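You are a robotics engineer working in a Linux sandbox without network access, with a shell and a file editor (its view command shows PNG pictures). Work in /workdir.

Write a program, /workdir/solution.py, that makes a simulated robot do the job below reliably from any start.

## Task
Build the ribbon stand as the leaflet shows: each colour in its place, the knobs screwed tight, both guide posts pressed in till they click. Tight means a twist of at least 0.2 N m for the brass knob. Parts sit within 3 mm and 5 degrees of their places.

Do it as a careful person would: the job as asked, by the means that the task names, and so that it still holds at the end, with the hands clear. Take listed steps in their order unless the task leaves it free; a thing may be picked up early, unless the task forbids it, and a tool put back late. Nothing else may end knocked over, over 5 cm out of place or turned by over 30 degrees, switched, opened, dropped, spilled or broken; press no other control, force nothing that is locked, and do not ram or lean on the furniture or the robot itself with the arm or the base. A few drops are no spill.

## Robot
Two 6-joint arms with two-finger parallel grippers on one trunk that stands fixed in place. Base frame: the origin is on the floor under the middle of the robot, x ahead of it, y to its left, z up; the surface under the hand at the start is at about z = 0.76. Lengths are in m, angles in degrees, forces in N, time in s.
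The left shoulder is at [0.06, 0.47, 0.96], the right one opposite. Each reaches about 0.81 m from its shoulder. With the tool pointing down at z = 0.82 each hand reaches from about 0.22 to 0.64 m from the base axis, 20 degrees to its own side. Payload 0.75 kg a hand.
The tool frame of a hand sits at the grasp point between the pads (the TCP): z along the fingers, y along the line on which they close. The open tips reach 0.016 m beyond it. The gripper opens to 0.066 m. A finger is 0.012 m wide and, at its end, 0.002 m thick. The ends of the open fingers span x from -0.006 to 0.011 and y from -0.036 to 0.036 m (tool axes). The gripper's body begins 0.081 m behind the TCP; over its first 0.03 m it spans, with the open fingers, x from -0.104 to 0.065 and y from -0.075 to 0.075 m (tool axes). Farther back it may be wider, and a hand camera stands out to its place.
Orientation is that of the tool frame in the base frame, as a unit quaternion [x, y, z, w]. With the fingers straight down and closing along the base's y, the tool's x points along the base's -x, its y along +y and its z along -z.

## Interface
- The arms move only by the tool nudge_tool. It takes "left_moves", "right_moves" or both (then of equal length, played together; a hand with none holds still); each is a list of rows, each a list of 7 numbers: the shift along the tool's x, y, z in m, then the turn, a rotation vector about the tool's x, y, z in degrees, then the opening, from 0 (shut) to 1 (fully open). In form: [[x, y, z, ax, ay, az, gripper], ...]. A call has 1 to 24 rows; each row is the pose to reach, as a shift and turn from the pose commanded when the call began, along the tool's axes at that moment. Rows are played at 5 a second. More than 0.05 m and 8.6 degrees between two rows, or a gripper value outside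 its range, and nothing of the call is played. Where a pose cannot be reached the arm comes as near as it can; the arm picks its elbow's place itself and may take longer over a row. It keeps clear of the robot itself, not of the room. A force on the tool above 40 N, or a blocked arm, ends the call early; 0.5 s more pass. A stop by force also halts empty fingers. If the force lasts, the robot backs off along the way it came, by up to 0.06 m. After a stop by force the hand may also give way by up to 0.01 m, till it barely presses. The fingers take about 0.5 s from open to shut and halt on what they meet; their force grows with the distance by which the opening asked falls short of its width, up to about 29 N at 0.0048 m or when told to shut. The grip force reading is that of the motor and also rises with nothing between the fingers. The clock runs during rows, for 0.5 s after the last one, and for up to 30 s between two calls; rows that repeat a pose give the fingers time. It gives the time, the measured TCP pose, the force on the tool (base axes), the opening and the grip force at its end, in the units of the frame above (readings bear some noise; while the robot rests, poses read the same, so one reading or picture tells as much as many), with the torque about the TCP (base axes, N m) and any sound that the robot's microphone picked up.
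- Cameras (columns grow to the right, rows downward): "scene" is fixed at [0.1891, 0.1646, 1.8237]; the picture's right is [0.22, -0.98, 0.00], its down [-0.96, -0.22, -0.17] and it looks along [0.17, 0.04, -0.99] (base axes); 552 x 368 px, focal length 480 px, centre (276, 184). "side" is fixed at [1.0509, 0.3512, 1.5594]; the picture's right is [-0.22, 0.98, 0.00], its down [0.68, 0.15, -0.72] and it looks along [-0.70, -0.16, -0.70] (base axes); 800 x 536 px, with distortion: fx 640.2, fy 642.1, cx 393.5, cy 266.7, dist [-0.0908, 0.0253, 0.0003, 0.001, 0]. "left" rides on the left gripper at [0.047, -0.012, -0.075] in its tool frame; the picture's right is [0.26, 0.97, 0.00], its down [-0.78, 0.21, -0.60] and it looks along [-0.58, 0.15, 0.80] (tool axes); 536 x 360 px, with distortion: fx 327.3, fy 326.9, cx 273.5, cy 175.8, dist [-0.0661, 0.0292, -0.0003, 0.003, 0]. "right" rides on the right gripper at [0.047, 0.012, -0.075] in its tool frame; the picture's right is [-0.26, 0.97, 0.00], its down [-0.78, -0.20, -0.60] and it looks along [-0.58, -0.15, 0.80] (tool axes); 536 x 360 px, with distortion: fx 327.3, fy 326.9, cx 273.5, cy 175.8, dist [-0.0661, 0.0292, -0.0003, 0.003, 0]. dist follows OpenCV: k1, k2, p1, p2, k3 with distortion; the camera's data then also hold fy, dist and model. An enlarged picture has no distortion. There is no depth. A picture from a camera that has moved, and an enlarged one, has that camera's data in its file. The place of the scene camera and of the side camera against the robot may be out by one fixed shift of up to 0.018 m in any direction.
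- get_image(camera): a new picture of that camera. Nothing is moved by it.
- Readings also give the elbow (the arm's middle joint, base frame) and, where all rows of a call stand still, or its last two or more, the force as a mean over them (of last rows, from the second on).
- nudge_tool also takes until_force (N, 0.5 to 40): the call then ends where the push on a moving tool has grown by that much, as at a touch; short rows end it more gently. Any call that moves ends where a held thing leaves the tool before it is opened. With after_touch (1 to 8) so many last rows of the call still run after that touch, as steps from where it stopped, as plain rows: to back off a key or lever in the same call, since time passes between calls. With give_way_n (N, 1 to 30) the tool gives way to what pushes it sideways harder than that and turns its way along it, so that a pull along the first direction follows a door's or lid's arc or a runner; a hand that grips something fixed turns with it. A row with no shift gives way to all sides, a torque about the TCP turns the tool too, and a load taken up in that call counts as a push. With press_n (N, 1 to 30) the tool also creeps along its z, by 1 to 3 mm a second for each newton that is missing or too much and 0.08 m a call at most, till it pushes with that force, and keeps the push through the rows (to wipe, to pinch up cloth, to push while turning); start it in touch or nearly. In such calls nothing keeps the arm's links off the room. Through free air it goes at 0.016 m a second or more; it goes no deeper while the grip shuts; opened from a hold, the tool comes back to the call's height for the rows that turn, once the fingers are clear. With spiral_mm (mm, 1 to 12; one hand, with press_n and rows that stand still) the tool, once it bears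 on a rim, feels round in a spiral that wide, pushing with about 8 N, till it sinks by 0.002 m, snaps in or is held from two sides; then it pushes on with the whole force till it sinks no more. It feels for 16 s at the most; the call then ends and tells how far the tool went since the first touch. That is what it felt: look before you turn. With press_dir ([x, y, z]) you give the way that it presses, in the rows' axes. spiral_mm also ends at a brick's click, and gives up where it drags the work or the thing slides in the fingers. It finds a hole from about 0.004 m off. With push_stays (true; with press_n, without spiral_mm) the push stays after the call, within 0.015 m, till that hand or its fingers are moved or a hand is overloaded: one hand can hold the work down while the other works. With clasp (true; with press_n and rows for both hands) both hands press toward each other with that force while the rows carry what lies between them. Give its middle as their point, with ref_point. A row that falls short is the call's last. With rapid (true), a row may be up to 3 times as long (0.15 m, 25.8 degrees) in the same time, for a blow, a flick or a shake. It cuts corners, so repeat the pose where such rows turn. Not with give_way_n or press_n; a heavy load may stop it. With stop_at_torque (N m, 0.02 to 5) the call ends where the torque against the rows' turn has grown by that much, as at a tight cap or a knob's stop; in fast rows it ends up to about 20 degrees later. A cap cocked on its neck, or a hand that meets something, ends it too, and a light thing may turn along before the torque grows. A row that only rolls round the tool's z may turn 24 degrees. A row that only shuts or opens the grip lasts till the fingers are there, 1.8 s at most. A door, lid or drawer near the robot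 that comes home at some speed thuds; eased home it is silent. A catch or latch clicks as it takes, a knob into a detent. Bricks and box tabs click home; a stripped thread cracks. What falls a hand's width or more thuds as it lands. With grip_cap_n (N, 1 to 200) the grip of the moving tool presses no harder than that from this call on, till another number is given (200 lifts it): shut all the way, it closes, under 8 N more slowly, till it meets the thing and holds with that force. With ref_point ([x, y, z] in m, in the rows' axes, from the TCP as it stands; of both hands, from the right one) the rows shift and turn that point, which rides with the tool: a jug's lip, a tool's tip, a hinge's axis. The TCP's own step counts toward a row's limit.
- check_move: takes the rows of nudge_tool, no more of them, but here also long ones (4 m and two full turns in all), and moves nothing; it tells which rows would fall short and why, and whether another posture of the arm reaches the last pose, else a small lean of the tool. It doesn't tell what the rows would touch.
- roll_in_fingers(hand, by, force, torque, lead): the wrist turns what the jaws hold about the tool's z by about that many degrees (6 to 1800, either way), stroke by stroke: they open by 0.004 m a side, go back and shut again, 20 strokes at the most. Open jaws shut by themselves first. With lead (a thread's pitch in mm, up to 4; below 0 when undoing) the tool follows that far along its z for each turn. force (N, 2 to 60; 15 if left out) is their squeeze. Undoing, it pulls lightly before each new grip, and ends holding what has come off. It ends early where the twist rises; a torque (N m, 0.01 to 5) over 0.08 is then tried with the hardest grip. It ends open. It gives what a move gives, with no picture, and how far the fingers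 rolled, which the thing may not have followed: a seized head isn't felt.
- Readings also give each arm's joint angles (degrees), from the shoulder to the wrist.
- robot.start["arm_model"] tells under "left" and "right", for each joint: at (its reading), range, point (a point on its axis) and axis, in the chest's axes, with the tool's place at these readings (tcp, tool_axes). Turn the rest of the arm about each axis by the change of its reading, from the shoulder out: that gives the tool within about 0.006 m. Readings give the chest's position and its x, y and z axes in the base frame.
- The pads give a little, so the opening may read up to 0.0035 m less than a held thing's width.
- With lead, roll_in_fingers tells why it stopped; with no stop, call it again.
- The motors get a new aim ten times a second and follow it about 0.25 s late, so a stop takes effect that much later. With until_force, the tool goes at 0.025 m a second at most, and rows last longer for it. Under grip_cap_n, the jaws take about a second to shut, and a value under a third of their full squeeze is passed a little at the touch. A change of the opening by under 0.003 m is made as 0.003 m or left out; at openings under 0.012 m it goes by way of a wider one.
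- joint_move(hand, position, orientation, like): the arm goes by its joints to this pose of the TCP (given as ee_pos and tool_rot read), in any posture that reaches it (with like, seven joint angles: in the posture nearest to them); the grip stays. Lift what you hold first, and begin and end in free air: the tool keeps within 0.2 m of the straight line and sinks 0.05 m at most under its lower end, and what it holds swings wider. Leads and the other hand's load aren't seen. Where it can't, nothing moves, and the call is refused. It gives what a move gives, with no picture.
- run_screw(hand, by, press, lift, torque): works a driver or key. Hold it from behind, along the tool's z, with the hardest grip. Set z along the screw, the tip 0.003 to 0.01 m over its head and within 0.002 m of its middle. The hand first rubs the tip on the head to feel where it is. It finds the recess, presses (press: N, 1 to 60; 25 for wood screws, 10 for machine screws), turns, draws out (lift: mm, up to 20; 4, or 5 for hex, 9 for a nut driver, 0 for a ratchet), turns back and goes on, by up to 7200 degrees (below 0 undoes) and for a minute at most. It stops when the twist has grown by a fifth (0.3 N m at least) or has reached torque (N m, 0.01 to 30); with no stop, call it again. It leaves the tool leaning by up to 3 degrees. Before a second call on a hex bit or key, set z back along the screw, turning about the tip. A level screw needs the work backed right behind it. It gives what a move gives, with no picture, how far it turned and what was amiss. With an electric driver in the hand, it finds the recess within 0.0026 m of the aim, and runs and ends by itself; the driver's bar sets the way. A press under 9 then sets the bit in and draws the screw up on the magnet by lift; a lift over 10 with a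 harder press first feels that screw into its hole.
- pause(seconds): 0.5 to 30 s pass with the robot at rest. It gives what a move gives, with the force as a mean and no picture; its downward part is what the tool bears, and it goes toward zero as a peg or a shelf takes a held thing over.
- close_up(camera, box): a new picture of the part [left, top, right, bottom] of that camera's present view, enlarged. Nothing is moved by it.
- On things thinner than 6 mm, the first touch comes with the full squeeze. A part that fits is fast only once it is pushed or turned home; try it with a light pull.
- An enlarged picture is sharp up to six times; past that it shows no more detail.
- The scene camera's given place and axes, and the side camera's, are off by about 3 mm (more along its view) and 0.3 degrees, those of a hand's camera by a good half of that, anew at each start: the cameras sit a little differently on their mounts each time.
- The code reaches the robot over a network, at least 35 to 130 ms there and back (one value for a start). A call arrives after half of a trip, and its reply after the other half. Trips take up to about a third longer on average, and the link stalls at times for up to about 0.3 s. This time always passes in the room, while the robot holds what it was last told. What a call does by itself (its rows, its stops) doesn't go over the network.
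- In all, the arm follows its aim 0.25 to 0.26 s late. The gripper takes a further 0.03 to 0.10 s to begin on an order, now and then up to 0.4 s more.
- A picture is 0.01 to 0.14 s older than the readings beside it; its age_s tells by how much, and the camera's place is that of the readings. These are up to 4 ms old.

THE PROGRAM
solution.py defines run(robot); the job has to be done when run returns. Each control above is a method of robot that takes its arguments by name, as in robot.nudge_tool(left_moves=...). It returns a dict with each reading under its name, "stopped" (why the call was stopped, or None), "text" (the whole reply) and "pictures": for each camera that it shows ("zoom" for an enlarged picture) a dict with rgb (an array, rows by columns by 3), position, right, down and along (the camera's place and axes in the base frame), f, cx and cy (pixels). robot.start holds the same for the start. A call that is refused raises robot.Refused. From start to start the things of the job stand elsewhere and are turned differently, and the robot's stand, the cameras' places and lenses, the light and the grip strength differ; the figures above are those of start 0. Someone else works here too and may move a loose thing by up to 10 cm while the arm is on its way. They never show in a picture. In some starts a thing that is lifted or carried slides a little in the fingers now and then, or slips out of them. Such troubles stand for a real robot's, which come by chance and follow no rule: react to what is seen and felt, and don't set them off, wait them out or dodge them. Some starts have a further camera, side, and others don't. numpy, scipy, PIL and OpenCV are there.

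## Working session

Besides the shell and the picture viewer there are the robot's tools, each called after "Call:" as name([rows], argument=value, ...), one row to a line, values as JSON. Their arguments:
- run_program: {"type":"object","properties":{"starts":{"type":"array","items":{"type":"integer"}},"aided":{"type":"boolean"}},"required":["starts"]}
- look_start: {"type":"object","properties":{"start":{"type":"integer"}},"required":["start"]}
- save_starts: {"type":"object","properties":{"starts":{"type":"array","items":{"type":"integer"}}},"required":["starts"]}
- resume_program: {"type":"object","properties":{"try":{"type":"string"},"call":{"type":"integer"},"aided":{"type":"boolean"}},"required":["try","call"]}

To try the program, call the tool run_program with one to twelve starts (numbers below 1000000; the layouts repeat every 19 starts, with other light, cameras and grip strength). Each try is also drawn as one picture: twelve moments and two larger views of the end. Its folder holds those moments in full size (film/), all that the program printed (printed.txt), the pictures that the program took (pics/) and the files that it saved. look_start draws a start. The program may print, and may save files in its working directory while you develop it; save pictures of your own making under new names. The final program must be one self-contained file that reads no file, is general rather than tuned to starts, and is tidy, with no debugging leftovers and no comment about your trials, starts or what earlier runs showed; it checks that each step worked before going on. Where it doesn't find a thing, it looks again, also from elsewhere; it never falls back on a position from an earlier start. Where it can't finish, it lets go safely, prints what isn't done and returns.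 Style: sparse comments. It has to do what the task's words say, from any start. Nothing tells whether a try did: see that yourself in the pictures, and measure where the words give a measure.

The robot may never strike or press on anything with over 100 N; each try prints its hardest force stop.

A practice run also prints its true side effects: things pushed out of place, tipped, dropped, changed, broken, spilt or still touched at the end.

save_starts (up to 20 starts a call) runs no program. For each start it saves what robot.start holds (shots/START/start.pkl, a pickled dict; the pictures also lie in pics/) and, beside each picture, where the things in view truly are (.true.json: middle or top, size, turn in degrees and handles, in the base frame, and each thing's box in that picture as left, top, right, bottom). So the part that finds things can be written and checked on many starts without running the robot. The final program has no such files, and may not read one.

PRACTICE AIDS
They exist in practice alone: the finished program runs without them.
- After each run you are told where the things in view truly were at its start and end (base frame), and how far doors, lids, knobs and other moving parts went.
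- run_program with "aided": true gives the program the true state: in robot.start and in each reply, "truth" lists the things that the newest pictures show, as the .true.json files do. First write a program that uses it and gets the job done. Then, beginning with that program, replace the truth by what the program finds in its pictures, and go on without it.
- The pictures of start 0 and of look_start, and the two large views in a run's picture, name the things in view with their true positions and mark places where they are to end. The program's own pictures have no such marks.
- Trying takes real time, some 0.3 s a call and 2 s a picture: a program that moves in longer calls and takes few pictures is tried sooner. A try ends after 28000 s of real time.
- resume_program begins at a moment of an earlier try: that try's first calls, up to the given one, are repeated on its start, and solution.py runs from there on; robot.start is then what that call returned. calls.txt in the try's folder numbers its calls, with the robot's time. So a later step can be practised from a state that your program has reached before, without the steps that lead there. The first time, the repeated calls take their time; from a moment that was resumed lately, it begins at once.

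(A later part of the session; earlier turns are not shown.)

Call:
run_program(starts=[2019,2020,2021,2023,2024,2025,2028,2014,2016,2017,2026,2029])

```text
start 2019: the program ran to its end; ended at 1834 s after 1121 calls; force stops 0; side effects: none; picture: runs/049_start2019/film.png
truly, at the start (base frame, m): ribbon stand base middle [0.451, 0.203, 0.808], turned -21.0 degrees; spacer ring middle [0.47, 0.706, 0.765], turned -79.0 degrees; wide red reel middle [0.335, 0.486, 0.782], turned -137.0 degrees; narrow white reel middle [0.532, -0.006, 0.776], turned -98.0 degrees; spacer ring middle [0.434, 0.494, 0.773], turned -16.0 degrees; wide yellow reel middle [0.332, 0.378, 0.781], turned 36.0 degrees; narrow purple reel middle [0.36, 0.038, 0.776], turned 147.0 degrees; spacer ring middle [0.472, 0.376, 0.771], turned -115.0 degrees; wide green reel middle [0.354, 0.634, 0.782], turned 51.0 degrees; narrow blue reel middle [0.453, 0.005, 0.776], turned -98.0 degrees; top bar middle [0.494, 0.525, 0.781], turned -90.0 degrees; brass knob middle [0.432, -0.143, 0.778], turned -156.0 degrees; brass knob middle [0.344, -0.116, 0.778], turned -42.0 degrees; brass knob middle [0.522, -0.142, 0.778], turned -158.0 degrees; guide post middle [0.389, -0.122, 0.797], turned -98.0 degrees; guide post middle [0.368, -0.058, 0.776], turned -8.0 degrees
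truly, at the end (base frame, m): ribbon stand base middle [0.447, 0.205, 0.808], turned -22.0 degrees; spacer ring middle [0.53, 0.191, 0.787], turned -109.0 degrees; wide red reel middle [0.378, 0.252, 0.807], turned -180.0 degrees; narrow white reel middle [0.378, 0.252, 0.83], turned -82.0 degrees; spacer ring middle [0.378, 0.253, 0.787], turned 11.0 degrees; wide yellow reel middle [0.453, 0.221, 0.807], turned 122.0 degrees; narrow purple reel middle [0.453, 0.221, 0.83], turned -106.0 degrees; spacer ring middle [0.453, 0.221, 0.787], turned 143.0 degrees; wide green reel middle [0.529, 0.19, 0.807], turned 65.0 degrees; narrow blue reel middle [0.53, 0.19, 0.83], turned -84.0 degrees; top bar middle [0.454, 0.222, 0.845], turned 158.0 degrees; brass knob middle [0.454, 0.222, 0.86], turned 61.0 degrees; brass knob middle [0.378, 0.252, 0.86], turned -31.0 degrees; brass knob middle [0.53, 0.191, 0.86], turned -102.0 degrees; guide post middle [0.47, 0.153, 0.8], turned 130.0 degrees; guide post middle [0.394, 0.183, 0.8], turned 126.0 degrees
The ribbon stand is built.

start 2020: the program ran to its end; ended at 1878 s after 1159 calls; force stops 0; side effects: none; picture: runs/049_start2020/film.png
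truly, at the start (base frame, m): ribbon stand base middle [0.474, 0.204, 0.808], turned -85.0 degrees; spacer ring middle [0.342, 0.697, 0.765], turned -18.0 degrees; wide red reel middle [0.308, 0.562, 0.782], turned -102.0 degrees; narrow white reel middle [0.297, -0.113, 0.776], turned 80.0 degrees; spacer ring middle [0.37, 0.488, 0.773], turned -41.0 degrees; wide yellow reel middle [0.293, 0.399, 0.782], turned -169.0 degrees; narrow purple reel middle [0.408, 0.005, 0.776], turned 175.0 degrees; spacer ring middle [0.446, 0.375, 0.77], turned 59.0 degrees; wide green reel middle [0.45, 0.719, 0.774], turned 1.0 degrees; narrow blue reel middle [0.52, -0.013, 0.775], turned -134.0 degrees; top bar middle [0.444, 0.525, 0.781], turned -90.0 degrees; brass knob middle [0.408, -0.138, 0.778], turned 87.0 degrees; brass knob middle [0.463, -0.179, 0.77], turned -60.0 degrees; brass knob middle [0.349, -0.021, 0.778], turned 83.0 degrees; guide post middle [0.398, -0.062, 0.776], turned 71.0 degrees; guide post middle [0.424, -0.093, 0.776], turned 80.0 degrees
truly, at the end (base frame, m): ribbon stand base middle [0.471, 0.206, 0.808], turned -85.0 degrees; spacer ring middle [0.489, 0.208, 0.787], turned 177.0 degrees; wide red reel middle [0.482, 0.289, 0.807], turned 123.0 degrees; narrow white reel middle [0.482, 0.289, 0.83], turned -85.0 degrees; spacer ring middle [0.482, 0.289, 0.787], turned -101.0 degrees; wide yellow reel middle [0.488, 0.208, 0.807], turned 160.0 degrees; narrow purple reel middle [0.489, 0.207, 0.83], turned 42.0 degrees; spacer ring middle [0.494, 0.125, 0.787], turned 64.0 degrees; wide green reel middle [0.494, 0.125, 0.807], turned -89.0 degrees; narrow blue reel middle [0.494, 0.125, 0.83], turned 130.0 degrees; top bar middle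 [0.488, 0.208, 0.845], turned 95.0 degrees; brass knob middle [0.488, 0.207, 0.86], turned 73.0 degrees; brass knob middle [0.495, 0.126, 0.86], turned -91.0 degrees; brass knob middle [0.482, 0.289, 0.86], turned 136.0 degrees; guide post middle [0.427, 0.243, 0.8], turned 32.0 degrees; guide post middle [0.434, 0.162, 0.8], turned 34.0 degrees
The ribbon stand is built.

start 2021: the program ran to its end; ended at 2265 s after 1335 calls; force stops 0; side effects: none; picture: runs/049_start2021/film.png
truly, at the start (base frame, m): ribbon stand base middle [0.379, 0.075, 0.808], turned -178.0 degrees; spacer ring middle [0.291, 0.669, 0.765], turned -179.0 degrees; wide red reel middle [0.314, 0.475, 0.782], turned -90.0 degrees; narrow white reel middle [0.495, -0.063, 0.776], turned -28.0 degrees; spacer ring middle [0.388, 0.475, 0.773], turned -90.0 degrees; wide yellow reel middle [0.308, 0.326, 0.781], turned 75.0 degrees; narrow purple reel middle [0.31, -0.061, 0.776], turned -89.0 degrees; spacer ring middle [0.47, 0.326, 0.77], turned 84.0 degrees; wide green reel middle [0.437, 0.675, 0.774], turned 85.0 degrees; narrow blue reel middle [0.39, -0.06, 0.776], turned -89.0 degrees; top bar middle [0.444, 0.475, 0.781], turned -90.0 degrees; brass knob middle [0.311, -0.139, 0.778], turned -89.0 degrees; brass knob middle [0.393, -0.209, 0.778], turned -14.0 degrees; brass knob middle [0.295, -0.218, 0.778], turned -110.0 degrees; guide post middle [0.375, -0.143, 0.776], turned -16.0 degrees; guide post middle [0.426, -0.129, 0.776], turned -75.0 degrees
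truly, at the end (base frame, m): ribbon stand base middle [0.383, 0.088, 0.808], turned 179.0 degrees; spacer ring middle [0.463, 0.069, 0.787], turned -11.0 degrees; wide red reel middle [0.464, 0.069, 0.807], turned 43.0 degrees; narrow white reel middle [0.464, 0.068, 0.83], turned 30.0 degrees; spacer ring middle [0.382, 0.071, 0.787], turned 171.0 degrees; wide yellow reel middle [0.382, 0.071, 0.807], turned -1.0 degrees; narrow purple reel middle [0.383, 0.071, 0.83], turned 89.0 degrees; spacer ring middle [0.3, 0.072, 0.787], turned -12.0 degrees; wide green reel middle [0.3, 0.072, 0.807], turned -155.0 degrees; narrow blue reel middle [0.3, 0.072, 0.83], turned -31.0 degrees; top bar middle [0.382, 0.071, 0.845], turned 179.0 degrees; brass knob middle [0.464, 0.068, 0.86], turned 175.0 degrees; brass knob middle [0.3, 0.072, 0.86], turned 27.0 degrees; brass knob middle [0.382, 0.07, 0.86], turned 163.0 degrees; guide post middle [0.425, 0.127, 0.8], turned 151.0 degrees; guide post middle [0.343, 0.129, 0.8], turned -26.0 degrees
Trying again, as the right arm fell short: stopped in row 6 (right hand): the held thing left the tool; the commanded pose is now the measured one
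Trying again, as no guide post is found
The ribbon stand is built.

start 2023: the program ran to its end; ended at 2102 s after 1280 calls; force stops 0; side effects: none; picture: runs/049_start2023/film.png
truly, at the start (base frame, m): ribbon stand base middle [0.464, 0.152, 0.808], turned 30.0 degrees; spacer ring middle [0.438, 0.565, 0.773], turned -90.0 degrees; wide red reel middle [0.488, 0.64, 0.779], turned -44.0 degrees; narrow white reel middle [0.513, -0.056, 0.776], turned -112.0 degrees; spacer ring middle [0.373, 0.674, 0.765], turned 86.0 degrees; wide yellow reel middle [0.392, 0.331, 0.782], turned -44.0 degrees; narrow purple reel middle [0.342, -0.057, 0.775], turned -109.0 degrees; spacer ring middle [0.447, 0.412, 0.773], turned -5.0 degrees; wide green reel middle [0.375, 0.522, 0.782], turned 88.0 degrees; narrow blue reel middle [0.428, -0.064, 0.776], turned -10.0 degrees; top bar middle [0.494, 0.475, 0.781], turned -90.0 degrees; brass knob middle [0.373, -0.168, 0.778], turned 62.0 degrees; brass knob middle [0.477, -0.181, 0.778], turned 45.0 degrees; brass knob middle [0.533, -0.195, 0.778], turned 5.0 degrees; guide post middle [0.342, -0.26, 0.768], turned 79.0 degrees; guide post middle [0.331, -0.124, 0.771], turned -152.0 degrees
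truly, at the end (base frame, m): ribbon stand base middle [0.462, 0.151, 0.808], turned 30.0 degrees; spacer ring middle [0.453, 0.165, 0.787], turned -130.0 degrees; wide red reel middle [0.382, 0.124, 0.807], turned -102.0 degrees; narrow white reel middle [0.382, 0.125, 0.83], turned -37.0 degrees; spacer ring middle [0.382, 0.125, 0.787], turned 53.0 degrees; wide yellow reel middle [0.453, 0.165, 0.807], turned 74.0 degrees; narrow purple reel middle [0.453, 0.165, 0.83], turned -75.0 degrees; spacer ring middle [0.524, 0.207, 0.787], turned -4.0 degrees; wide green reel middle [0.524, 0.206, 0.807], turned 150.0 degrees; narrow blue reel middle [0.524, 0.206, 0.83], turned -73.0 degrees; top bar middle [0.452, 0.166, 0.845], turned 30.0 degrees; brass knob middle [0.382, 0.125, 0.86], turned -114.0 degrees; brass knob middle [0.453, 0.166, 0.86], turned 85.0 degrees; brass knob middle [0.524, 0.207, 0.86], turned -175.0 degrees; guide post middle [0.518, 0.137, 0.8], turned -9.0 degrees; guide post middle [0.447, 0.095, 0.8], turned -42.0 degrees
Trying again, as the left arm fell short: stopped in row 4 (left hand): the held thing left the tool; the commanded pose is now the measured one
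Trying again, as the blue reel is not where it was seen
The ribbon stand is built.

start 2024: the program ran to its end; ended at 1755 s after 1078 calls; force stops 0; side effects: none; picture: runs/049_start2024/film.png
truly, at the start (base frame, m): ribbon stand base middle [0.41, 0.215, 0.808], turned 22.0 degrees; spacer ring middle [0.446, 0.701, 0.765], turned -77.0 degrees; wide red reel middle [0.339, 0.506, 0.782], turned -154.0 degrees; narrow white reel middle [0.49, 0.017, 0.776], turned -57.0 degrees; spacer ring middle [0.339, 0.687, 0.765], turned -102.0 degrees; wide yellow reel middle [0.3, 0.411, 0.782], turned 176.0 degrees; narrow purple reel middle [0.294, 0.022, 0.776], turned 149.0 degrees; spacer ring middle [0.389, 0.411, 0.773], turned -66.0 degrees; wide green reel middle [0.303, 0.577, 0.782], turned -82.0 degrees; narrow blue reel middle [0.399, -0.045, 0.776], turned 91.0 degrees; top bar middle [0.445, 0.506, 0.781], turned -82.0 degrees; brass knob middle [0.408, -0.132, 0.778], turned -88.0 degrees; brass knob middle [0.29, -0.114, 0.778], turned -175.0 degrees; brass knob middle [0.481, -0.05, 0.778], turned -179.0 degrees; guide post middle [0.446, -0.108, 0.776], turned 170.0 degrees; guide post middle [0.316, -0.16, 0.775], turned -107.0 degrees
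truly, at the end (base frame, m): ribbon stand base middle [0.408, 0.217, 0.808], turned 22.0 degrees; spacer ring middle [0.478, 0.263, 0.787], turned -140.0 degrees; wide red reel middle [0.326, 0.203, 0.807], turned -125.0 degrees; narrow white reel middle [0.326, 0.202, 0.83], turned -134.0 degrees; spacer ring middle [0.402, 0.233, 0.787], turned -162.0 degrees; wide yellow reel middle [0.402, 0.233, 0.807], turned -143.0 degrees; narrow purple reel middle [0.402, 0.232, 0.83], turned -152.0 degrees; spacer ring middle [0.325, 0.203, 0.787], turned -82.0 degrees; wide green reel middle [0.478, 0.263, 0.807], turned -113.0 degrees; narrow blue reel middle [0.478, 0.263, 0.83], turned 165.0 degrees; top bar middle [0.401, 0.234, 0.845], turned 22.0 degrees; brass knob middle [0.477, 0.264, 0.86], turned 12.0 degrees; brass knob middle [0.325, 0.203, 0.86], turned -163.0 degrees; brass knob middle [0.401, 0.233, 0.86], turned 132.0 degrees; guide post middle [0.461, 0.195, 0.8], turned 13.0 degrees; guide post middle [0.385, 0.164, 0.8], turned 163.0 degrees
The ribbon stand is built.

start 2025: the program ran to its end; ended at 2073 s after 1205 calls; force stops 0; side effects: none; picture: runs/049_start2025/film.png
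truly, at the start (base frame, m): ribbon stand base middle [0.401, 0.195, 0.808], turned -138.0 degrees; spacer ring middle [0.389, 0.596, 0.773], turned 81.0 degrees; wide red reel middle [0.311, 0.62, 0.782], turned 6.0 degrees; narrow white reel middle [0.387, -0.178, 0.774], turned -61.0 degrees; spacer ring middle [0.475, 0.688, 0.771], turned 85.0 degrees; wide yellow reel middle [0.377, 0.46, 0.782], turned 22.0 degrees; narrow purple reel middle [0.279, 0.005, 0.775], turned -22.0 degrees; spacer ring middle [0.468, 0.376, 0.765], turned -12.0 degrees; wide green reel middle [0.317, 0.699, 0.779], turned -14.0 degrees; narrow blue reel middle [0.451, 0.011, 0.776], turned 31.0 degrees; top bar middle [0.453, 0.547, 0.781], turned -87.0 degrees; brass knob middle [0.298, -0.067, 0.778], turned 158.0 degrees; brass knob middle [0.365, -0.065, 0.778], turned 118.0 degrees; brass knob middle [0.48, -0.084, 0.778], turned -90.0 degrees; guide post middle [0.461, -0.142, 0.776], turned 75.0 degrees; guide post middle [0.31, -0.163, 0.774], turned -111.0 degrees
truly, at the end (base frame, m): ribbon stand base middle [0.401, 0.194, 0.808], turned -138.0 degrees; spacer ring middle [0.475, 0.236, 0.787], turned 157.0 degrees; wide red reel middle [0.474, 0.236, 0.807], turned 51.0 degrees; narrow white reel middle [0.474, 0.236, 0.83], turned -17.0 degrees; spacer ring middle [0.351, 0.127, 0.787], turned 111.0 degrees; wide yellow reel middle [0.413, 0.18, 0.807], turned 97.0 degrees; narrow purple reel middle [0.414, 0.181, 0.83], turned 24.0 degrees; spacer ring middle [0.414, 0.18, 0.787], turned 94.0 degrees; wide green reel middle [0.351, 0.127, 0.807], turned -62.0 degrees; narrow blue reel middle [0.351, 0.127, 0.83], turned 118.0 degrees; top bar middle [0.413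, 0.182, 0.845], turned -138.0 degrees; brass knob middle [0.474, 0.236, 0.86], turned -9.0 degrees; brass knob middle [0.413, 0.181, 0.86], turned -70.0 degrees; brass knob middle [0.352, 0.126, 0.86], turned 171.0 degrees; guide post middle [0.344, 0.197, 0.8], turned -9.0 degrees; guide post middle [0.405, 0.252, 0.8], turned -10.0 degrees
Trying again, as the knob is not where it was seen
The ribbon stand is built.

start 2028: the program ran to its end; ended at 2017 s after 1197 calls; force stops 0; side effects: none; picture: runs/049_start2028/film.png
truly, at the start (base frame, m): ribbon stand base middle [0.394, 0.234, 0.808], turned 143.0 degrees; spacer ring middle [0.4, 0.538, 0.773], turned -101.0 degrees; wide red reel middle [0.455, 0.675, 0.781], turned 5.0 degrees; narrow white reel middle [0.508, 0.004, 0.776], turned 96.0 degrees; spacer ring middle [0.289, 0.715, 0.765], turned -86.0 degrees; wide yellow reel middle [0.287, 0.45, 0.781], turned 55.0 degrees; narrow purple reel middle [0.294, 0.028, 0.776], turned -112.0 degrees; spacer ring middle [0.41, 0.433, 0.773], turned -87.0 degrees; wide green reel middle [0.303, 0.61, 0.782], turned -20.0 degrees; narrow blue reel middle [0.4, -0.006, 0.776], turned -90.0 degrees; top bar middle [0.46, 0.526, 0.781], turned -87.0 degrees; brass knob middle [0.298, -0.152, 0.778], turned 22.0 degrees; brass knob middle [0.379, -0.085, 0.778], turned 73.0 degrees; brass knob middle [0.315, -0.094, 0.778], turned 85.0 degrees; guide post middle [0.387, -0.139, 0.776], turned -134.0 degrees; guide post middle [0.475, -0.18, 0.772], turned -104.0 degrees
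truly, at the end (base frame, m): ribbon stand base middle [0.389, 0.237, 0.808], turned 144.0 degrees; spacer ring middle [0.379, 0.223, 0.787], turned 168.0 degrees; wide red reel middle [0.445, 0.174, 0.807], turned -117.0 degrees; narrow white reel middle [0.445, 0.174, 0.83], turned 98.0 degrees; spacer ring middle [0.445, 0.174, 0.787], turned -155.0 degrees; wide yellow reel middle [0.378, 0.223, 0.807], turned -23.0 degrees; narrow purple reel middle [0.379, 0.223, 0.83], turned -96.0 degrees; spacer ring middle [0.311, 0.271, 0.787], turned -160.0 degrees; wide green reel middle [0.311, 0.271, 0.807], turned -62.0 degrees; narrow blue reel middle [0.311, 0.271, 0.83], turned 151.0 degrees; top bar middle [0.378, 0.224, 0.845], turned 144.0 degrees; brass knob middle [0.312, 0.271, 0.86], turned -26.0 degrees; brass knob middle [0.378, 0.223, 0.86], turned -175.0 degrees; brass knob middle [0.444, 0.174, 0.86], turned 169.0 degrees; guide post middle [0.445, 0.245, 0.8], turned -27.0 degrees; guide post middle [0.379, 0.294, 0.8], turned 109.0 degrees
Trying again, as the knob sits too far off the wrist's axis to be turned
The ribbon stand is built.

start 2014: the program ran to its end; ended at 2011 s after 1174 calls; force stops 0; side effects: none; picture: runs/049_start2014/film.png
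truly, at the start (base frame, m): ribbon stand base middle [0.463, 0.148, 0.808], turned -10.0 degrees; spacer ring middle [0.454, 0.573, 0.773], turned -92.0 degrees; wide red reel middle [0.378, 0.485, 0.782], turned -92.0 degrees; narrow white reel middle [0.527, -0.033, 0.776], turned 90.0 degrees; spacer ring middle [0.375, 0.558, 0.773], turned -1.0 degrees; wide yellow reel middle [0.376, 0.395, 0.782], turned -92.0 degrees; narrow purple reel middle [0.348, -0.069, 0.776], turned -81.0 degrees; spacer ring middle [0.438, 0.346, 0.773], turned 91.0 degrees; wide green reel middle [0.37, 0.622, 0.782], turned 78.0 degrees; narrow blue reel middle [0.438, -0.026, 0.776], turned -14.0 degrees; top bar middle [0.508, 0.481, 0.781], turned -92.0 degrees; brass knob middle [0.361, -0.146, 0.778], turned -81.0 degrees; brass knob middle [0.403, -0.123, 0.778], turned 26.0 degrees; brass knob middle [0.493, -0.16, 0.778], turned 132.0 degrees; guide post middle [0.448, -0.124, 0.776], turned 0.0 degrees; guide post middle [0.333, -0.198, 0.774], turned -171.0 degrees
truly, at the end (base frame, m): ribbon stand base middle [0.44, 0.157, 0.808], turned -8.0 degrees; spacer ring middle [0.523, 0.162, 0.787], turned -46.0 degrees; wide red reel middle [0.362, 0.187, 0.807], turned -77.0 degrees; narrow white reel middle [0.362, 0.186, 0.83], turned -44.0 degrees; spacer ring middle [0.362, 0.186, 0.787], turned -81.0 degrees; wide yellow reel middle [0.442, 0.175, 0.807], turned -89.0 degrees; narrow purple reel middle [0.442, 0.174, 0.83], turned -35.0 degrees; spacer ring middle [0.442, 0.175, 0.787], turned 141.0 degrees; wide green reel middle [0.523, 0.162, 0.807], turned 61.0 degrees; narrow blue reel middle [0.523, 0.162, 0.83], turned 30.0 degrees; top bar middle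 [0.442, 0.175, 0.845], turned 172.0 degrees; brass knob middle [0.442, 0.175, 0.86], turned -104.0 degrees; brass knob middle [0.361, 0.186, 0.86], turned 135.0 degrees; brass knob middle [0.523, 0.163, 0.86], turned -133.0 degrees; guide post middle [0.393, 0.123, 0.8], turned 141.0 degrees; guide post middle [0.474, 0.111, 0.8], turned -21.0 degrees
Trying again, as the knob is not where it was seen
The ribbon stand is built.

start 2016: the program ran to its end; ended at 1895 s after 1168 calls; force stops 0; side effects: none; picture: runs/049_start2016/film.png
truly, at the start (base frame, m): ribbon stand base middle [0.405, 0.278, 0.808], turned 172.0 degrees; spacer ring middle [0.395, 0.618, 0.773], turned 71.0 degrees; wide red reel middle [0.318, 0.608, 0.782], turned -90.0 degrees; narrow white reel middle [0.507, 0.086, 0.776], turned 35.0 degrees; spacer ring middle [0.39, 0.8, 0.765], turned 166.0 degrees; wide yellow reel middle [0.271, 0.741, 0.781], turned -125.0 degrees; narrow purple reel middle [0.341, -0.076, 0.775], turned -144.0 degrees; spacer ring middle [0.401, 0.476, 0.773], turned 47.0 degrees; wide green reel middle [0.362, 0.687, 0.782], turned -90.0 degrees; narrow blue reel middle [0.4, 0.094, 0.776], turned -90.0 degrees; top bar middle [0.448, 0.608, 0.781], turned -90.0 degrees; brass knob middle [0.286, 0.038, 0.778], turned 148.0 degrees; brass knob middle [0.317, 0.111, 0.778], turned 28.0 degrees; brass knob middle [0.339, 0.058, 0.778], turned -135.0 degrees; guide post middle [0.435, -0.01, 0.776], turned 66.0 degrees; guide post middle [0.473, -0.117, 0.768], turned 97.0 degrees
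truly, at the end (base frame, m): ribbon stand base middle [0.404, 0.278, 0.808], turned 172.0 degrees; spacer ring middle [0.4, 0.261, 0.787], turned -21.0 degrees; wide red reel middle [0.481, 0.248, 0.807], turned -90.0 degrees; narrow white reel middle [0.481, 0.248, 0.83], turned 63.0 degrees; spacer ring middle [0.32, 0.272, 0.787], turned 93.0 degrees; wide yellow reel middle [0.4, 0.26, 0.807], turned -135.0 degrees; narrow purple reel middle [0.401, 0.26, 0.83], turned -84.0 degrees; spacer ring middle [0.481, 0.248, 0.787], turned 52.0 degrees; wide green reel middle [0.32, 0.272, 0.807], turned -106.0 degrees; narrow blue reel middle [0.32, 0.272, 0.83], turned 4.0 degrees; top bar middle [0.401, 0.26, 0.845], turned 172.0 degrees; brass knob middle [0.32, 0.272, 0.86], turned -137.0 degrees; brass knob middle [0.482, 0.248, 0.86], turned -179.0 degrees; brass knob middle [0.401, 0.26, 0.86], turned -45.0 degrees; guide post middle [0.45, 0.312, 0.8], turned -49.0 degrees; guide post middle [0.369, 0.324, 0.8], turned 110.0 degrees
Trying again, as the knob sits too far off the wrist's axis to be turned
Trying again, as the left arm fell short: stopped in row 4 (left hand): the held thing left the tool; the commanded pose is now the measured one
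The ribbon stand is built.

start 2017: the program ran to its end; ended at 2400 s after 1490 calls; force stops 0; side effects: none; picture: runs/049_start2017/film.png
truly, at the start (base frame, m): ribbon stand base middle [0.397, 0.167, 0.808], turned 153.0 degrees; spacer ring middle [0.352, 0.656, 0.765], turned -57.0 degrees; wide red reel middle [0.305, 0.442, 0.782], turned 11.0 degrees; narrow white reel middle [0.483, -0.091, 0.776], turned -80.0 degrees; spacer ring middle [0.396, 0.443, 0.773], turned -67.0 degrees; wide yellow reel middle [0.289, 0.336, 0.782], turned 102.0 degrees; narrow purple reel middle [0.287, -0.057, 0.776], turned 100.0 degrees; spacer ring middle [0.379, 0.326, 0.771], turned 68.0 degrees; wide green reel middle [0.362, 0.556, 0.782], turned -99.0 degrees; narrow blue reel middle [0.393, -0.064, 0.776], turned -78.0 degrees; top bar middle [0.444, 0.475, 0.781], turned -90.0 degrees; brass knob middle [0.479, -0.018, 0.778], turned -51.0 degrees; brass knob middle [0.418, -0.221, 0.778], turned 54.0 degrees; brass knob middle [0.334, -0.214, 0.778], turned -149.0 degrees; guide post middle [0.362, -0.122, 0.776], turned -172.0 degrees; guide post middle [0.47, -0.153, 0.776], turned -140.0 degrees
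truly, at the end (base frame, m): ribbon stand base middle [0.385, 0.178, 0.808], turned 153.0 degrees; spacer ring middle [0.375, 0.162, 0.787], turned -147.0 degrees; wide red reel middle [0.449, 0.125, 0.807], turned 13.0 degrees; narrow white reel middle [0.449, 0.125, 0.83], turned -100.0 degrees; spacer ring middle [0.449, 0.125, 0.787], turned -53.0 degrees; wide yellow reel middle [0.375, 0.162, 0.807], turned 132.0 degrees; narrow purple reel middle [0.376, 0.162, 0.83], turned 113.0 degrees; spacer ring middle [0.303, 0.2, 0.787], turned 127.0 degrees; wide green reel middle [0.303, 0.2, 0.807], turned -173.0 degrees; narrow blue reel middle [0.303, 0.2, 0.83], turned -45.0 degrees; top bar middle [0.376, 0.163, 0.845], turned -28.0 degrees; brass knob middle [0.449, 0.125, 0.86], turned 10.0 degrees; brass knob middle [0.303, 0.2, 0.86], turned 89.0 degrees; brass knob middle [0.376, 0.162, 0.86], turned -18.0 degrees; guide post middle [0.439, 0.195, 0.8], turned -11.0 degrees; guide post middle [0.367, 0.233, 0.8], turned -7.0 degrees
Trying again, as the knob does not go in
Trying again, as the left arm fell short: stopped in row 5 (left hand): the held thing left the tool; the commanded pose is now the measured one
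Trying again, as the knob does not go in
The ribbon stand is built.

start 2026: the program ran to its end; ended at 1864 s after 1090 calls; force stops 0; side effects: none; picture: runs/049_start2026/film.png
truly, at the start (base frame, m): ribbon stand base middle [0.392, 0.195, 0.808], turned -57.0 degrees; spacer ring middle [0.37, 0.515, 0.773], turned -121.0 degrees; wide red reel middle [0.342, 0.72, 0.774], turned 171.0 degrees; narrow white reel middle [0.52, -0.01, 0.775], turned 124.0 degrees; spacer ring middle [0.467, 0.664, 0.771], turned -22.0 degrees; wide yellow reel middle [0.32, 0.388, 0.782], turned 162.0 degrees; narrow purple reel middle [0.32, -0.006, 0.776], turned -90.0 degrees; spacer ring middle [0.461, 0.379, 0.771], turned -24.0 degrees; wide green reel middle [0.3, 0.582, 0.782], turned 177.0 degrees; narrow blue reel middle [0.4, -0.006, 0.776], turned -90.0 degrees; top bar middle [0.443, 0.519, 0.781], turned -91.0 degrees; brass knob middle [0.46, -0.184, 0.77], turned -112.0 degrees; brass knob middle [0.296, -0.14, 0.778], turned -49.0 degrees; brass knob middle [0.48, -0.084, 0.778], turned -90.0 degrees; guide post middle [0.423, -0.056, 0.776], turned -12.0 degrees; guide post middle [0.395, -0.134, 0.776], turned 29.0 degrees
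truly, at the end (base frame, m): ribbon stand base middle [0.387, 0.199, 0.808], turned -55.0 degrees; spacer ring middle [0.355, 0.276, 0.787], turned 149.0 degrees; wide red reel middle [0.355, 0.277, 0.807], turned 50.0 degrees; narrow white reel middle [0.355, 0.275, 0.83], turned 122.0 degrees; spacer ring middle [0.448, 0.142, 0.787], turned -126.0 degrees; wide yellow reel middle [0.401, 0.21, 0.807], turned 148.0 degrees; narrow purple reel middle [0.401, 0.21, 0.83], turned -74.0 degrees; spacer ring middle [0.401, 0.21, 0.787], turned -37.0 degrees; wide green reel middle [0.448, 0.143, 0.807], turned 135.0 degrees; narrow blue reel middle [0.448, 0.143, 0.83], turned -94.0 degrees; top bar middle [0.4, 0.21, 0.845], turned 125.0 degrees; brass knob middle [0.448, 0.142, 0.86], turned 178.0 degrees; brass knob middle [0.354, 0.276, 0.86], turned 15.0 degrees; brass knob middle [0.401, 0.209, 0.86], turned -29.0 degrees; guide post middle [0.33, 0.209, 0.8], turned 100.0 degrees; guide post middle [0.377, 0.142, 0.8], turned 94.0 degrees
The ribbon stand is built.

start 2029: the program ran to its end; ended at 1671 s after 1001 calls; force stops 0; side effects: none; picture: runs/049_start2029/film.png
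truly, at the start (base frame, m): ribbon stand base middle [0.453, 0.306, 0.808], turned -154.0 degrees; spacer ring middle [0.446, 0.742, 0.772], turned 32.0 degrees; wide red reel middle [0.436, 0.671, 0.782], turned -95.0 degrees; narrow white reel middle [0.572, 0.104, 0.775], turned 124.0 degrees; spacer ring middle [0.423, 0.82, 0.765], turned -115.0 degrees; wide yellow reel middle [0.375, 0.506, 0.782], turned -90.0 degrees; narrow purple reel middle [0.363, 0.137, 0.775], turned -22.0 degrees; spacer ring middle [0.451, 0.478, 0.773], turned -44.0 degrees; wide green reel middle [0.349, 0.678, 0.782], turned -159.0 degrees; narrow blue reel middle [0.467, 0.089, 0.776], turned 44.0 degrees; top bar middle [0.505, 0.596, 0.781], turned -90.0 degrees; brass knob middle [0.346, 0.0, 0.778], turned 120.0 degrees; brass knob middle [0.414, 0.003, 0.778], turned 121.0 degrees; brass knob middle [0.331, -0.078, 0.77], turned -110.0 degrees; guide post middle [0.396, -0.09, 0.768], turned 74.0 degrees; guide post middle [0.532, -0.04, 0.776], turned -156.0 degrees
truly, at the end (base frame, m): ribbon stand base middle [0.451, 0.306, 0.808], turned -154.0 degrees; spacer ring middle [0.459, 0.29, 0.787], turned 141.0 degrees; wide red reel middle [0.533, 0.324, 0.807], turned -137.0 degrees; narrow white reel middle [0.533, 0.324, 0.83], turned -177.0 degrees; spacer ring middle [0.385, 0.254, 0.787], turned -172.0 degrees; wide yellow reel middle [0.459, 0.29, 0.807], turned -42.0 degrees; narrow purple reel middle [0.46, 0.29, 0.83], turned 94.0 degrees; spacer ring middle [0.533, 0.324, 0.787], turned -13.0 degrees; wide green reel middle [0.386, 0.254, 0.807], turned -113.0 degrees; narrow blue reel middle [0.385, 0.254, 0.83], turned 165.0 degrees; top bar middle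 [0.459, 0.289, 0.845], turned -155.0 degrees; brass knob middle [0.533, 0.325, 0.86], turned -131.0 degrees; brass knob middle [0.459, 0.289, 0.86], turned -97.0 degrees; brass knob middle [0.385, 0.254, 0.86], turned -42.0 degrees; guide post middle [0.471, 0.359, 0.8], turned -125.0 degrees; guide post middle [0.397, 0.324, 0.8], turned 25.0 degrees
The ribbon stand is built.
```

```bash
cd /workdir; grep -n -E "STEP|TROUBLE|entered|held knob|fit base|HEARD|seat|slid" runs/049_start2017/log.txt | cut -c1-170 | awk '/STEP knob/{f=1} /STEP guide/{f=0} f' | head -130
```

```text
289:STEP knob False
299:  #108 held knob 0.77 [-0.2 -0.3 -0.3] [-0.1  0.2  0.4] G [ 6.4 -0.2 20.2] [-0.26 -0.01 -0.97] w 26.0
300:  #109 held knob 0.79 [0.2 0.1 0.4] [ 0.1 -0.1  1.8] G [ 6.6 -0.  20.6] [-0.25 -0.01 -0.97] w 26.3
311:  #113 held knob 0.83 [-0.9 -0.1  1.6] [0.1 0.3 0. ] G [-2.3 -0.1 19.6] [ 0.01  0.   -1.  ] w 26.3
313:  #114 held knob 0.72 [ 0.2  0.  -0.3] [-0.  0.  1.] G [-2.1 -0.1 19.3] [ 0.01  0.   -1.  ] w 26.3
314:  #115 fit base 0.81 [-0.2  0.2  0. ] [ 0.  -0.1 -0.2] 
317:  entered 0.2 [-0.1   0.42  6.89]
318:  #116 held knob 0.70 [0.3 0.  0.2] [ 0.1 -0.1  0.9] G [-1.8 -0.1 19.4] [ 0.01  0.   -1.  ] w 26.3
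319:  #117 fit base 0.89 [-0.6  0.3 -0. ] [ 0.  -0.   0.2] 
322:  entered 0.1 [0.13 0.21 6.83]
360:  HEARD 657 1034.2 ['stopped in row 5 (left hand): the torque grew by the amount asked; the commanded pose is now the measured one'] {}
377:  #118 fit base 0.81 [ 0.4 -0.6 -0. ] [-0.   0.   0.2] 
379:  seat [0.13 0.07 0.32] 0.3
380:STEP knob False
392:  #124 held knob 0.76 [-0.3 -0.5 -0.6] [-0.3 -0.2  0.7] G [ 1.1 -0.4 20. ] [ 0.01 -0.01 -1.  ] w 26.6
393:  #125 held knob 0.74 [-0.   0.1 -0.1] [-0.1 -0.1 -0.1] G [ 1.  -0.3 19.9] [ 0.01 -0.02 -1.  ] w 26.6
404:  #129 held knob 0.71 [-0.6  0.2  0.8] [-0.1  0.5 -0.5] G [-1.1  0.2 19.7] [ 0.01  0.   -1.  ] w 26.6
406:    slid 0.6279596508841387 0.7075758281311515
407:  #130 held knob 0.71 [ 0.4 -0.3 -0.2] [-0.8  5.   1. ] G [ 0.2 -0.  19.5] [-0.08 -0.01 -1.  ] w 26.6
408:  #131 fit base 0.86 [-0.  -0.2 -0. ] [ 0.  0. -0.] 
411:  entered 0.8 [-0.45  0.18  7.54]
412:  #132 held knob 0.70 [0.2 0.  0.4] [ 0.  -0.1 -1.8] G [ 0.4 -0.  19.9] [-0.08 -0.01 -1.  ] w 26.3
413:  #133 fit base 0.65 [-0.   1.5 -0.2] [-0.  0.  0.] 
416:  entered 0.5 [-0.19  0.47  7.21]
461:  HEARD 820 1328.9 ['stopped in row 5 (left hand): the torque grew by the amount asked; the commanded pose is now the measured one'] {}
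478:  #134 fit base 0.78 [0.6 0.1 0.2] [0.  0.  0.3] 
480:  seat [0.12 0.27 1.26] 1.0
481:STEP knob False
492:  #139 held knob 0.73 [ 0.  -0.5 -0.9] [-0.1 -0.5  1.2] G [-0.5 -0.6 19.7] [ 0.    0.01 -1.  ] w 26.3
493:  #140 held knob 0.76 [ 0.1  0.1 -0.3] [-0.  -0.  -0.7] G [-0.4 -0.5 19.4] [ 0.    0.01 -1.  ] w 26.3
504:    slid 0.7008648764666741 0.7877171156090348
505:  #144 held knob 0.79 [-0.3  0.2  0.9] [-0.7  5.2  0.2] G [ 1.5  0.3 20.6] [-0.09 -0.01 -1.  ] w 26.6
507:  #145 held knob 0.68 [ 0.3 -0.  -0.5] [-0.1 -0.2 -1. ] G [ 1.8  0.3 20.1] [-0.08 -0.01 -1.  ] w 26.6
508:  #146 fit base 0.68 [ 0.1  0.2 -0.5] [-0.  -0.1 -0. ] 
511:  entered 0.7 [ 0.35 -1.    7.42]
512:  #147 held knob 0.71 [ 0.2  0.  -0.3] [-0.   0.3 -0.6] G [ 2.   0.3 19.8] [-0.09 -0.01 -1.  ] w 26.3
513:  #148 fit base 0.68 [-0.7  0.7 -0.2] [ 0.1 -0.  -0. ] 
516:  entered 1.4 [0.09 0.14 8.05]
517:  #149 held knob 0.73 [ 0.4 -0.  -0. ] [0.  0.3 2.2] G [ 2.5  0.3 19.8] [-0.09 -0.02 -0.99] w 26.3
518:  #150 fit base 0.68 [-0.5  0.3 -0.2] [0.1 0.2 0.3] 
521:  entered 1.7 [-2.29  0.46  8.45]
522:  #151 held knob 0.71 [ 0.1 -0.  -0.1] [-0.   0.3  1.4] G [ 2.6  0.3 19.6] [-0.1  -0.02 -0.99] w 26.3
523:  #152 fit base 0.72 [-0.1 -0.4 -0.2] [ 0.   0.  -0.1] 
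526:  entered 1.4 [2.05 0.42 8.1 ]
527:  #153 held knob 0.73 [ 0.2 -0.   0.2] [-0.   0.2  0.8] G [ 2.9  0.3 19.9] [-0.1  -0.02 -0.99] w 26.3
528:  #154 fit base 0.61 [-0.9  0.6 -0.4] [0.  0.3 0.1] 
531:  entered 1.7 [-0.71 -1.25  8.44]
532:  #155 held knob 0.71 [-0.  0.  0.] [ 0.   0.3 -0.7] G [ 3.   0.3 19.9] [-0.11 -0.02 -0.99] w 26.3
533:  #156 fit base 0.58 [-0.1  0.1 -0. ] [-0.   0.1 -0. ] 
536:  entered 1.5 [-0.47  2.74  8.18]
537:TROUBLE the knob does not go in
540:  #158 fit base 0.69 [-5.2  0.4  0. ] [-0.1 -0.  -0.2] 
541:STEP knob True
543:  #159 fit base 0.64 [1.9 0.7 0.7] [-0.1 -0.6  0.1] 
573:  #173 held knob 0.81 [-0.8  0.2  0. ] [-0.   0.3  0.5] G [ 0.5  0.2 19. ] [ 0.   -0.01 -1.  ] w 26.3
575:  HEARD 1013 1621.1 ['stopped in row 5 (left hand): the held thing left the tool; the commanded pose is now the measured one'] {}
576:TROUBLE the left arm fell short: stopped in row 5 (left hand): the held thing left the tool; the commanded pose is now the measured one
578:  #175 fit base 0.71 [-2.  -0.5  0.1] [-0.1  0.  -0. ] 
579:STEP knob True
581:  #176 fit base 0.66 [ 2.1  0.6 -0.1] [-0.  0.  0.] 
612:  #190 held knob 0.71 [ 0.2 -0.1  0.8] [-0.1 -0.1 -1.6] G [-0.8 -0.2 21.3] [ 0.01  0.01 -1.  ] w 26.3
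614:  #191 held knob 0.65 [ 0.1 -0.1 -0.2] [-0.  -0.2  0.4] G [-0.7 -0.2 21.1] [ 0.01  0.01 -1.  ] w 26.3
615:  #192 fit base 0.62 [-0.2 -0.1 -0.1] [-0.   0.  -0.1] 
618:  entered 0.9 [-0.73  0.29  7.55]
619:  #193 held knob 0.66 [ 0.7  0.  -0.4] [ 0.1 -0.3 -0.9] G [-0.  -0.2 20.7] [ 0.01  0.01 -1.  ] w 26.3
620:  #194 fit base 0.48 [ 0.1  1.2 -0.2] [ 0.1  0.3 -0.1] 
623:  entered 1.6 [-1.23 -0.09  8.31]
624:  #195 held knob 0.66 [-0.3  0.   0.1] [0.1 0.5 0.3] G [-0.2 -0.2 20.8] [ 0.01  0.01 -1.  ] w 26.3
625:  #196 fit base 0.59 [-0.3  0.3  0. ] [-0.1 -0.1 -0. ] 
628:  entered 1.5 [-3.25 -0.28  8.25]
629:  #197 held knob 0.68 [ 0.   0.  -0.1] [ 0.1  0.3 -1. ] G [-0.2 -0.2 20.7] [ 0.    0.01 -1.  ] w 26.3
630:  #198 fit base 0.54 [-0.4  0.3 -0. ] [ 0.  -0.   0.1] 
633:  entered 1.1 [1.55 0.21 7.79]
634:  #199 held knob 0.65 [ 0.1 -0.   0.2] [ 0.1 -0.3 -1.8] G [-0.1 -0.3 20.8] [ 0.01  0.02 -1.  ] w 26.3
635:  #200 fit base 0.47 [-0.1  1.2 -0.2] [ 0.1  0.3 -0. ] 
638:  entered 1.2 [ 0.42 -2.2   7.89]
639:  #201 held knob 0.67 [-0.   0.  -0.4] [ 0.1 -0.3  1.5] G [-0.1 -0.3 20.5] [ 0.01  0.02 -1.  ] w 26.3
640:  #202 fit base 0.53 [ 0.1 -0.1 -0.1] [ 0.   0.1 -0. ] 
643:  entered 1.4 [-0.52  0.97  8.13]
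644:TROUBLE the knob does not go in
647:  #204 fit base 0.70 [-4.9  0.6 -0. ] [-0.1 -0.  -0.2] 
648:STEP knob True
650:  #205 fit base 0.63 [1.7 0.9 0.4] [-0.  -0.5  0.1] 
682:  #220 held knob 0.73 [-0.2  0.3  0. ] [-0.  -0.4 -0.6] G [-1.2  0.4 19.9] [ 0.01 -0.02 -1.  ] w 26.3
684:  #221 held knob 0.64 [-0.1 -0.1 -0.1] [-0.1 -0.   0.2] G [-1.3  0.3 19.8] [ 0.01 -0.02 -1.  ] w 26.3
685:  #222 fit base 0.59 [-0.1 -0.1  0.4] [-0.  -0.1  0.1] 
688:  entered 0.6 [-0.27  0.19  7.33]
689:  #223 held knob 0.65 [ 0.2 -0.   0. ] [ 0.  -0.2 -0.1] G [-1.2  0.3 19.8] [ 0.02 -0.02 -1.  ] w 26.3
690:  #224 fit base 0.53 [-0.5  1.8 -0.3] [0.1 0.2 0. ] 
693:  entered 1.4 [-0.12  0.23  8.09]
694:  #225 held knob 0.65 [ 0.2  0.1 -0.5] [ 0.1 -0.2  0.7] G [-1.   0.3 19.4] [ 0.02 -0.01 -1.  ] w 26.3
695:  #226 fit base 0.58 [-0.3  0.2 -0. ] [0.  0.  0.1] 
698:  entered 1.7 [-2.26  0.06  8.41]
699:  #227 held knob 0.66 [-0.2 -0.1  0.1] [ 0.  -0.1  0.4] G [-1.2  0.3 19.5] [ 0.02 -0.01 -1.  ] w 26.3
700:  #228 fit base 0.59 [-0.1  0.1 -0. ] [-0.1 -0.1 -0. ] 
703:  entered 0.9 [2.42 0.34 7.58]
747:  HEARD 1304 2136.0 ['stopped in row 5 (left hand): the torque grew by the amount asked; the commanded pose is now the measured one'] {}
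760:  #229 fit base 0.60 [ 0.7  0.1 -0. ] [-0.1 -0.1 -0.9] 
762:  seat [ 0.29 -0.56 -0.2 ] 0.3
```

```bash
cd /workdir; awk '/STEP guide/{f=1} f' runs/049_start2021/log.txt | grep -v -E "settled|sunk|push|peg" | cut -c1-210 | head -90
```

```text
STEP guide post False
  SNAP 1134 step 1941.8 cpu 127
  plan None inf
  #166 fit base 0.89 [0.4 0.  0.3] [-0.   0.2 -0. ] 
  handover -90 0.0
  #167 fit guide post 0.49 [-0.7 -1.2 -0.3] [0.  0.2 0.2] 
  #168 fit guide post 0.51 [0.  0.2 0.3] [-0.  -0.2  0.2] 
  gripped 0.0106 25.1 [0.03 0.9  0.34]
  #169 held guide post 0.56 [-0.  -0.4 -0.4] [ 0.   0.2 -0.5] G [26.9 -0.8  8.7] [-1.    0.01  0.  ] w 10.6
  #170 held guide post 0.76 [ 0.3 -0.  -0.2] [ 0.   0.2 -0.1] G [27.1 -0.9  8.5] [-1.    0.01  0.01] w 10.6
  #171 offered post 0.68 [ 0.9 -2.5 -0.5] [0.8 0.5 0. ] 
  #172 offered post 0.72 [-0.1  0.1 -0.4] [ 0.2 -0.1  0.1] 
  gripped 0.0146 [-0.97  0.21  0.36]
  #173 held guide post 0.71 [0.  0.2 0.6] [-0.5  0.3  0. ] G [ 4.4  0.9 62.2] [-0.01 -0.02 -1.  ] w 14.6
  SNAP 1180 fetched 2021.6 cpu 131
  #174 held guide post 0.73 [-0.2 -0.1  0.1] [ 0.2  0.4 -0. ] G [ 4.4  0.8 62.3] [-0.02 -0.02 -1.  ] w 14.6
  #175 fit base 0.84 [-0.3 -0.  -0. ] [ 0.  0. -0.] 
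  entered -10.9 [ 3.02 -1.66  0.07]
  #176 fit base 0.93 [0.1 0.3 0.1] [ 0. -0. -0.] 
  #177 fit guide post 0.72 [0.1 0.4 0.9] [-0.6  0.4  0. ] 
  seat [-0.06 -0.37  0.85] 0.7
  HEARD 1201 2050.3 ['heard: snap'] {'heard': 'snap'}
  #178 fit base 0.93 [-0.1 -0.  -0. ] [-0.   0.   0.1] 
  #179 fit guide post 0.75 [-0.2  0.1  0.5] [-0.2 -0.5 -0. ] 
  seat [ 0.23 -0.11  0.46] 0.6
STEP guide post False
  SNAP 1205 step 2053.6 cpu 131
TROUBLE no guide post is found
  #180 survey
  #181 fit base 0.67 [ 0.2  0.  -1.6] [-0.  -0.  -0.3] 
STEP guide post True
  SNAP 1228 step 2071.1 cpu 134
  #182 fit base 0.87 [-0.4 -0.2  1.4] [-0.1 -0.2  0.1] 
  #183 examined guide post 0.12 [0.19 0.14 0.22] [336. 130. 800.] 0.00 [0. 0. 0.] [0. 0. 0.] 
  found guide post [('0.31', [476.0, 54.0, 807.0], '1.00'), ('0.29', [425.0, -125.0, 772.0], '0.01'), ('0.28', [448.0, 54.0, 808.0], '1.00'), ('0.22', [448.0, 58.0, 877.0], '-1.00'), ('0.21', [473.0, 61.0, 897.
  found guide post [('0.33', [425.0, -124.0, 773.0], '0.04'), ('0.15', [414.0, -99.0, 773.0], '0.00'), ('0.14', [415.0, -121.0, 793.0], '-0.92'), ('0.12', [422.0, -144.0, 792.0], '-0.92'), ('0.10', [428.0, -151
  #184 examined guide post 0.45 [0.43 0.35 0.56] [ 425. -123.  773.] 0.32 [0. 0. 0.] [0. 0. 0.] 
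  #185 examined guide post 0.44 [0.44 0.36 0.55] [ 425. -124.  774.] 0.32 [0. 0. 0.] [0. 0. 0.] 
  #186 examined guide post 0.27 [0.3  0.22 0.41] [412. -94. 771.] 0.10 [0. 0. 0.] [0. 0. 0.] 
  #187 examined guide post 0.22 [0.23 0.12 0.42] [ 414. -116.  785.] 0.29 [0. 0. 0.] [0. 0. 0.] 
  found guide post [('0.31', [476.0, 54.0, 807.0], '1.00'), ('0.29', [425.0, -125.0, 772.0], '0.01'), ('0.28', [448.0, 54.0, 808.0], '1.00'), ('0.25', [462.0, -275.0, 787.0], '0.99'), ('0.22', [448.0, 58.0, 877
  found guide post [('0.33', [426.0, -123.0, 772.0], '-0.03'), ('0.19', [414.0, -123.0, 793.0], '-0.89'), ('0.12', [429.0, -151.0, 772.0], '-0.32'), ('0.09', [422.0, -145.0, 793.0], '0.97'), ('0.01', [422.0, -1
  #188 examined guide post 0.45 [0.43 0.38 0.53] [ 424. -124.  774.] 0.33 [0. 0. 0.] [0. 0. 0.] 
  #189 examined guide post 0.44 [0.41 0.35 0.55] [ 425. -123.  773.] 0.33 [0. 0. 0.] [0. 0. 0.] 
  #190 examined guide post 0.22 [0.21 0.12 0.4 ] [ 415. -116.  785.] 0.29 [0. 0. 0.] [0. 0. 0.] 
  plan None inf
  handover 90 0.0
  #191 fit guide post 0.43 [-1.7 -0.5  0.7] [-2.4 -0.8 -1.5] 
  #192 fit guide post 0.50 [ 0.5 -0.1  0. ] [ 0.1  0.  -0.1] 
  gripped 0.0109 24.8 [0.   1.15 0.79]
    slid 0.4821274162554498 0.6069856436456963
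  #193 held guide post 0.61 [-1.8 -0.2  1.7] [ 0.1 -9.4 -0.7] G [-22.5   0.4   5.7] [ 0.98 -0.02  0.17] w 10.9
  #194 held guide post 0.63 [ 0.1 -0.1 -0.7] [ 0.   0.2 -0.1] G [-22.4   0.4   5. ] [ 0.99 -0.02  0.17] w 10.9
  #195 offered post 0.61 [-2.2 -0.5  1. ] [ 0.9  0.8 -0.1] 
  #196 offered post 0.60 [-0.3 -0.3  0. ] [0.6 0.1 0.2] 
  gripped 0.0146 [-0.73  0.86 -0.94]
    slid 0.6560489735443444 0.7172183473395453
  #197 held guide post 0.72 [-1.8  0.3  3.4] [-1.   6.1  0.1] G [ 4.2 -0.6 66.3] [-0.1  -0.01 -0.99] w 14.6
  SNAP 1296 fetched 2215.8 cpu 156
  #198 held guide post 0.70 [ 0.1  0.  -0.2] [ 0.2  0.  -0. ] G [ 4.3 -0.7 66.1] [-0.1  -0.01 -0.99] w 14.6
  #199 fit base 0.79 [0.1 0.  0.3] [ 0.  -0.1  0. ] 
  entered -9.6 [ 2.01 -1.97  1.38]
  #200 fit base 0.77 [0.1 0.3 0.1] [-0. -0. -0.] 
  #201 fit guide post 0.71 [0.4 0.1 0.4] [-0.4  0.3  0. ] 
  seat [-0.44 -0.1   0.35] 0.5
  HEARD 1321 2243.3 ['heard: snap'] {'heard': 'snap'}
  #202 fit base 0.92 [-0.1 -0.  -0. ] [-0.   0.   0.1] 
  #203 fit guide post 0.71 [ 0.4  0.  -0.9] [-0.4  0.5  0. ] 
  seat [-0.36 -0.01 -0.94] 0.6
CPU 156.824970678
```

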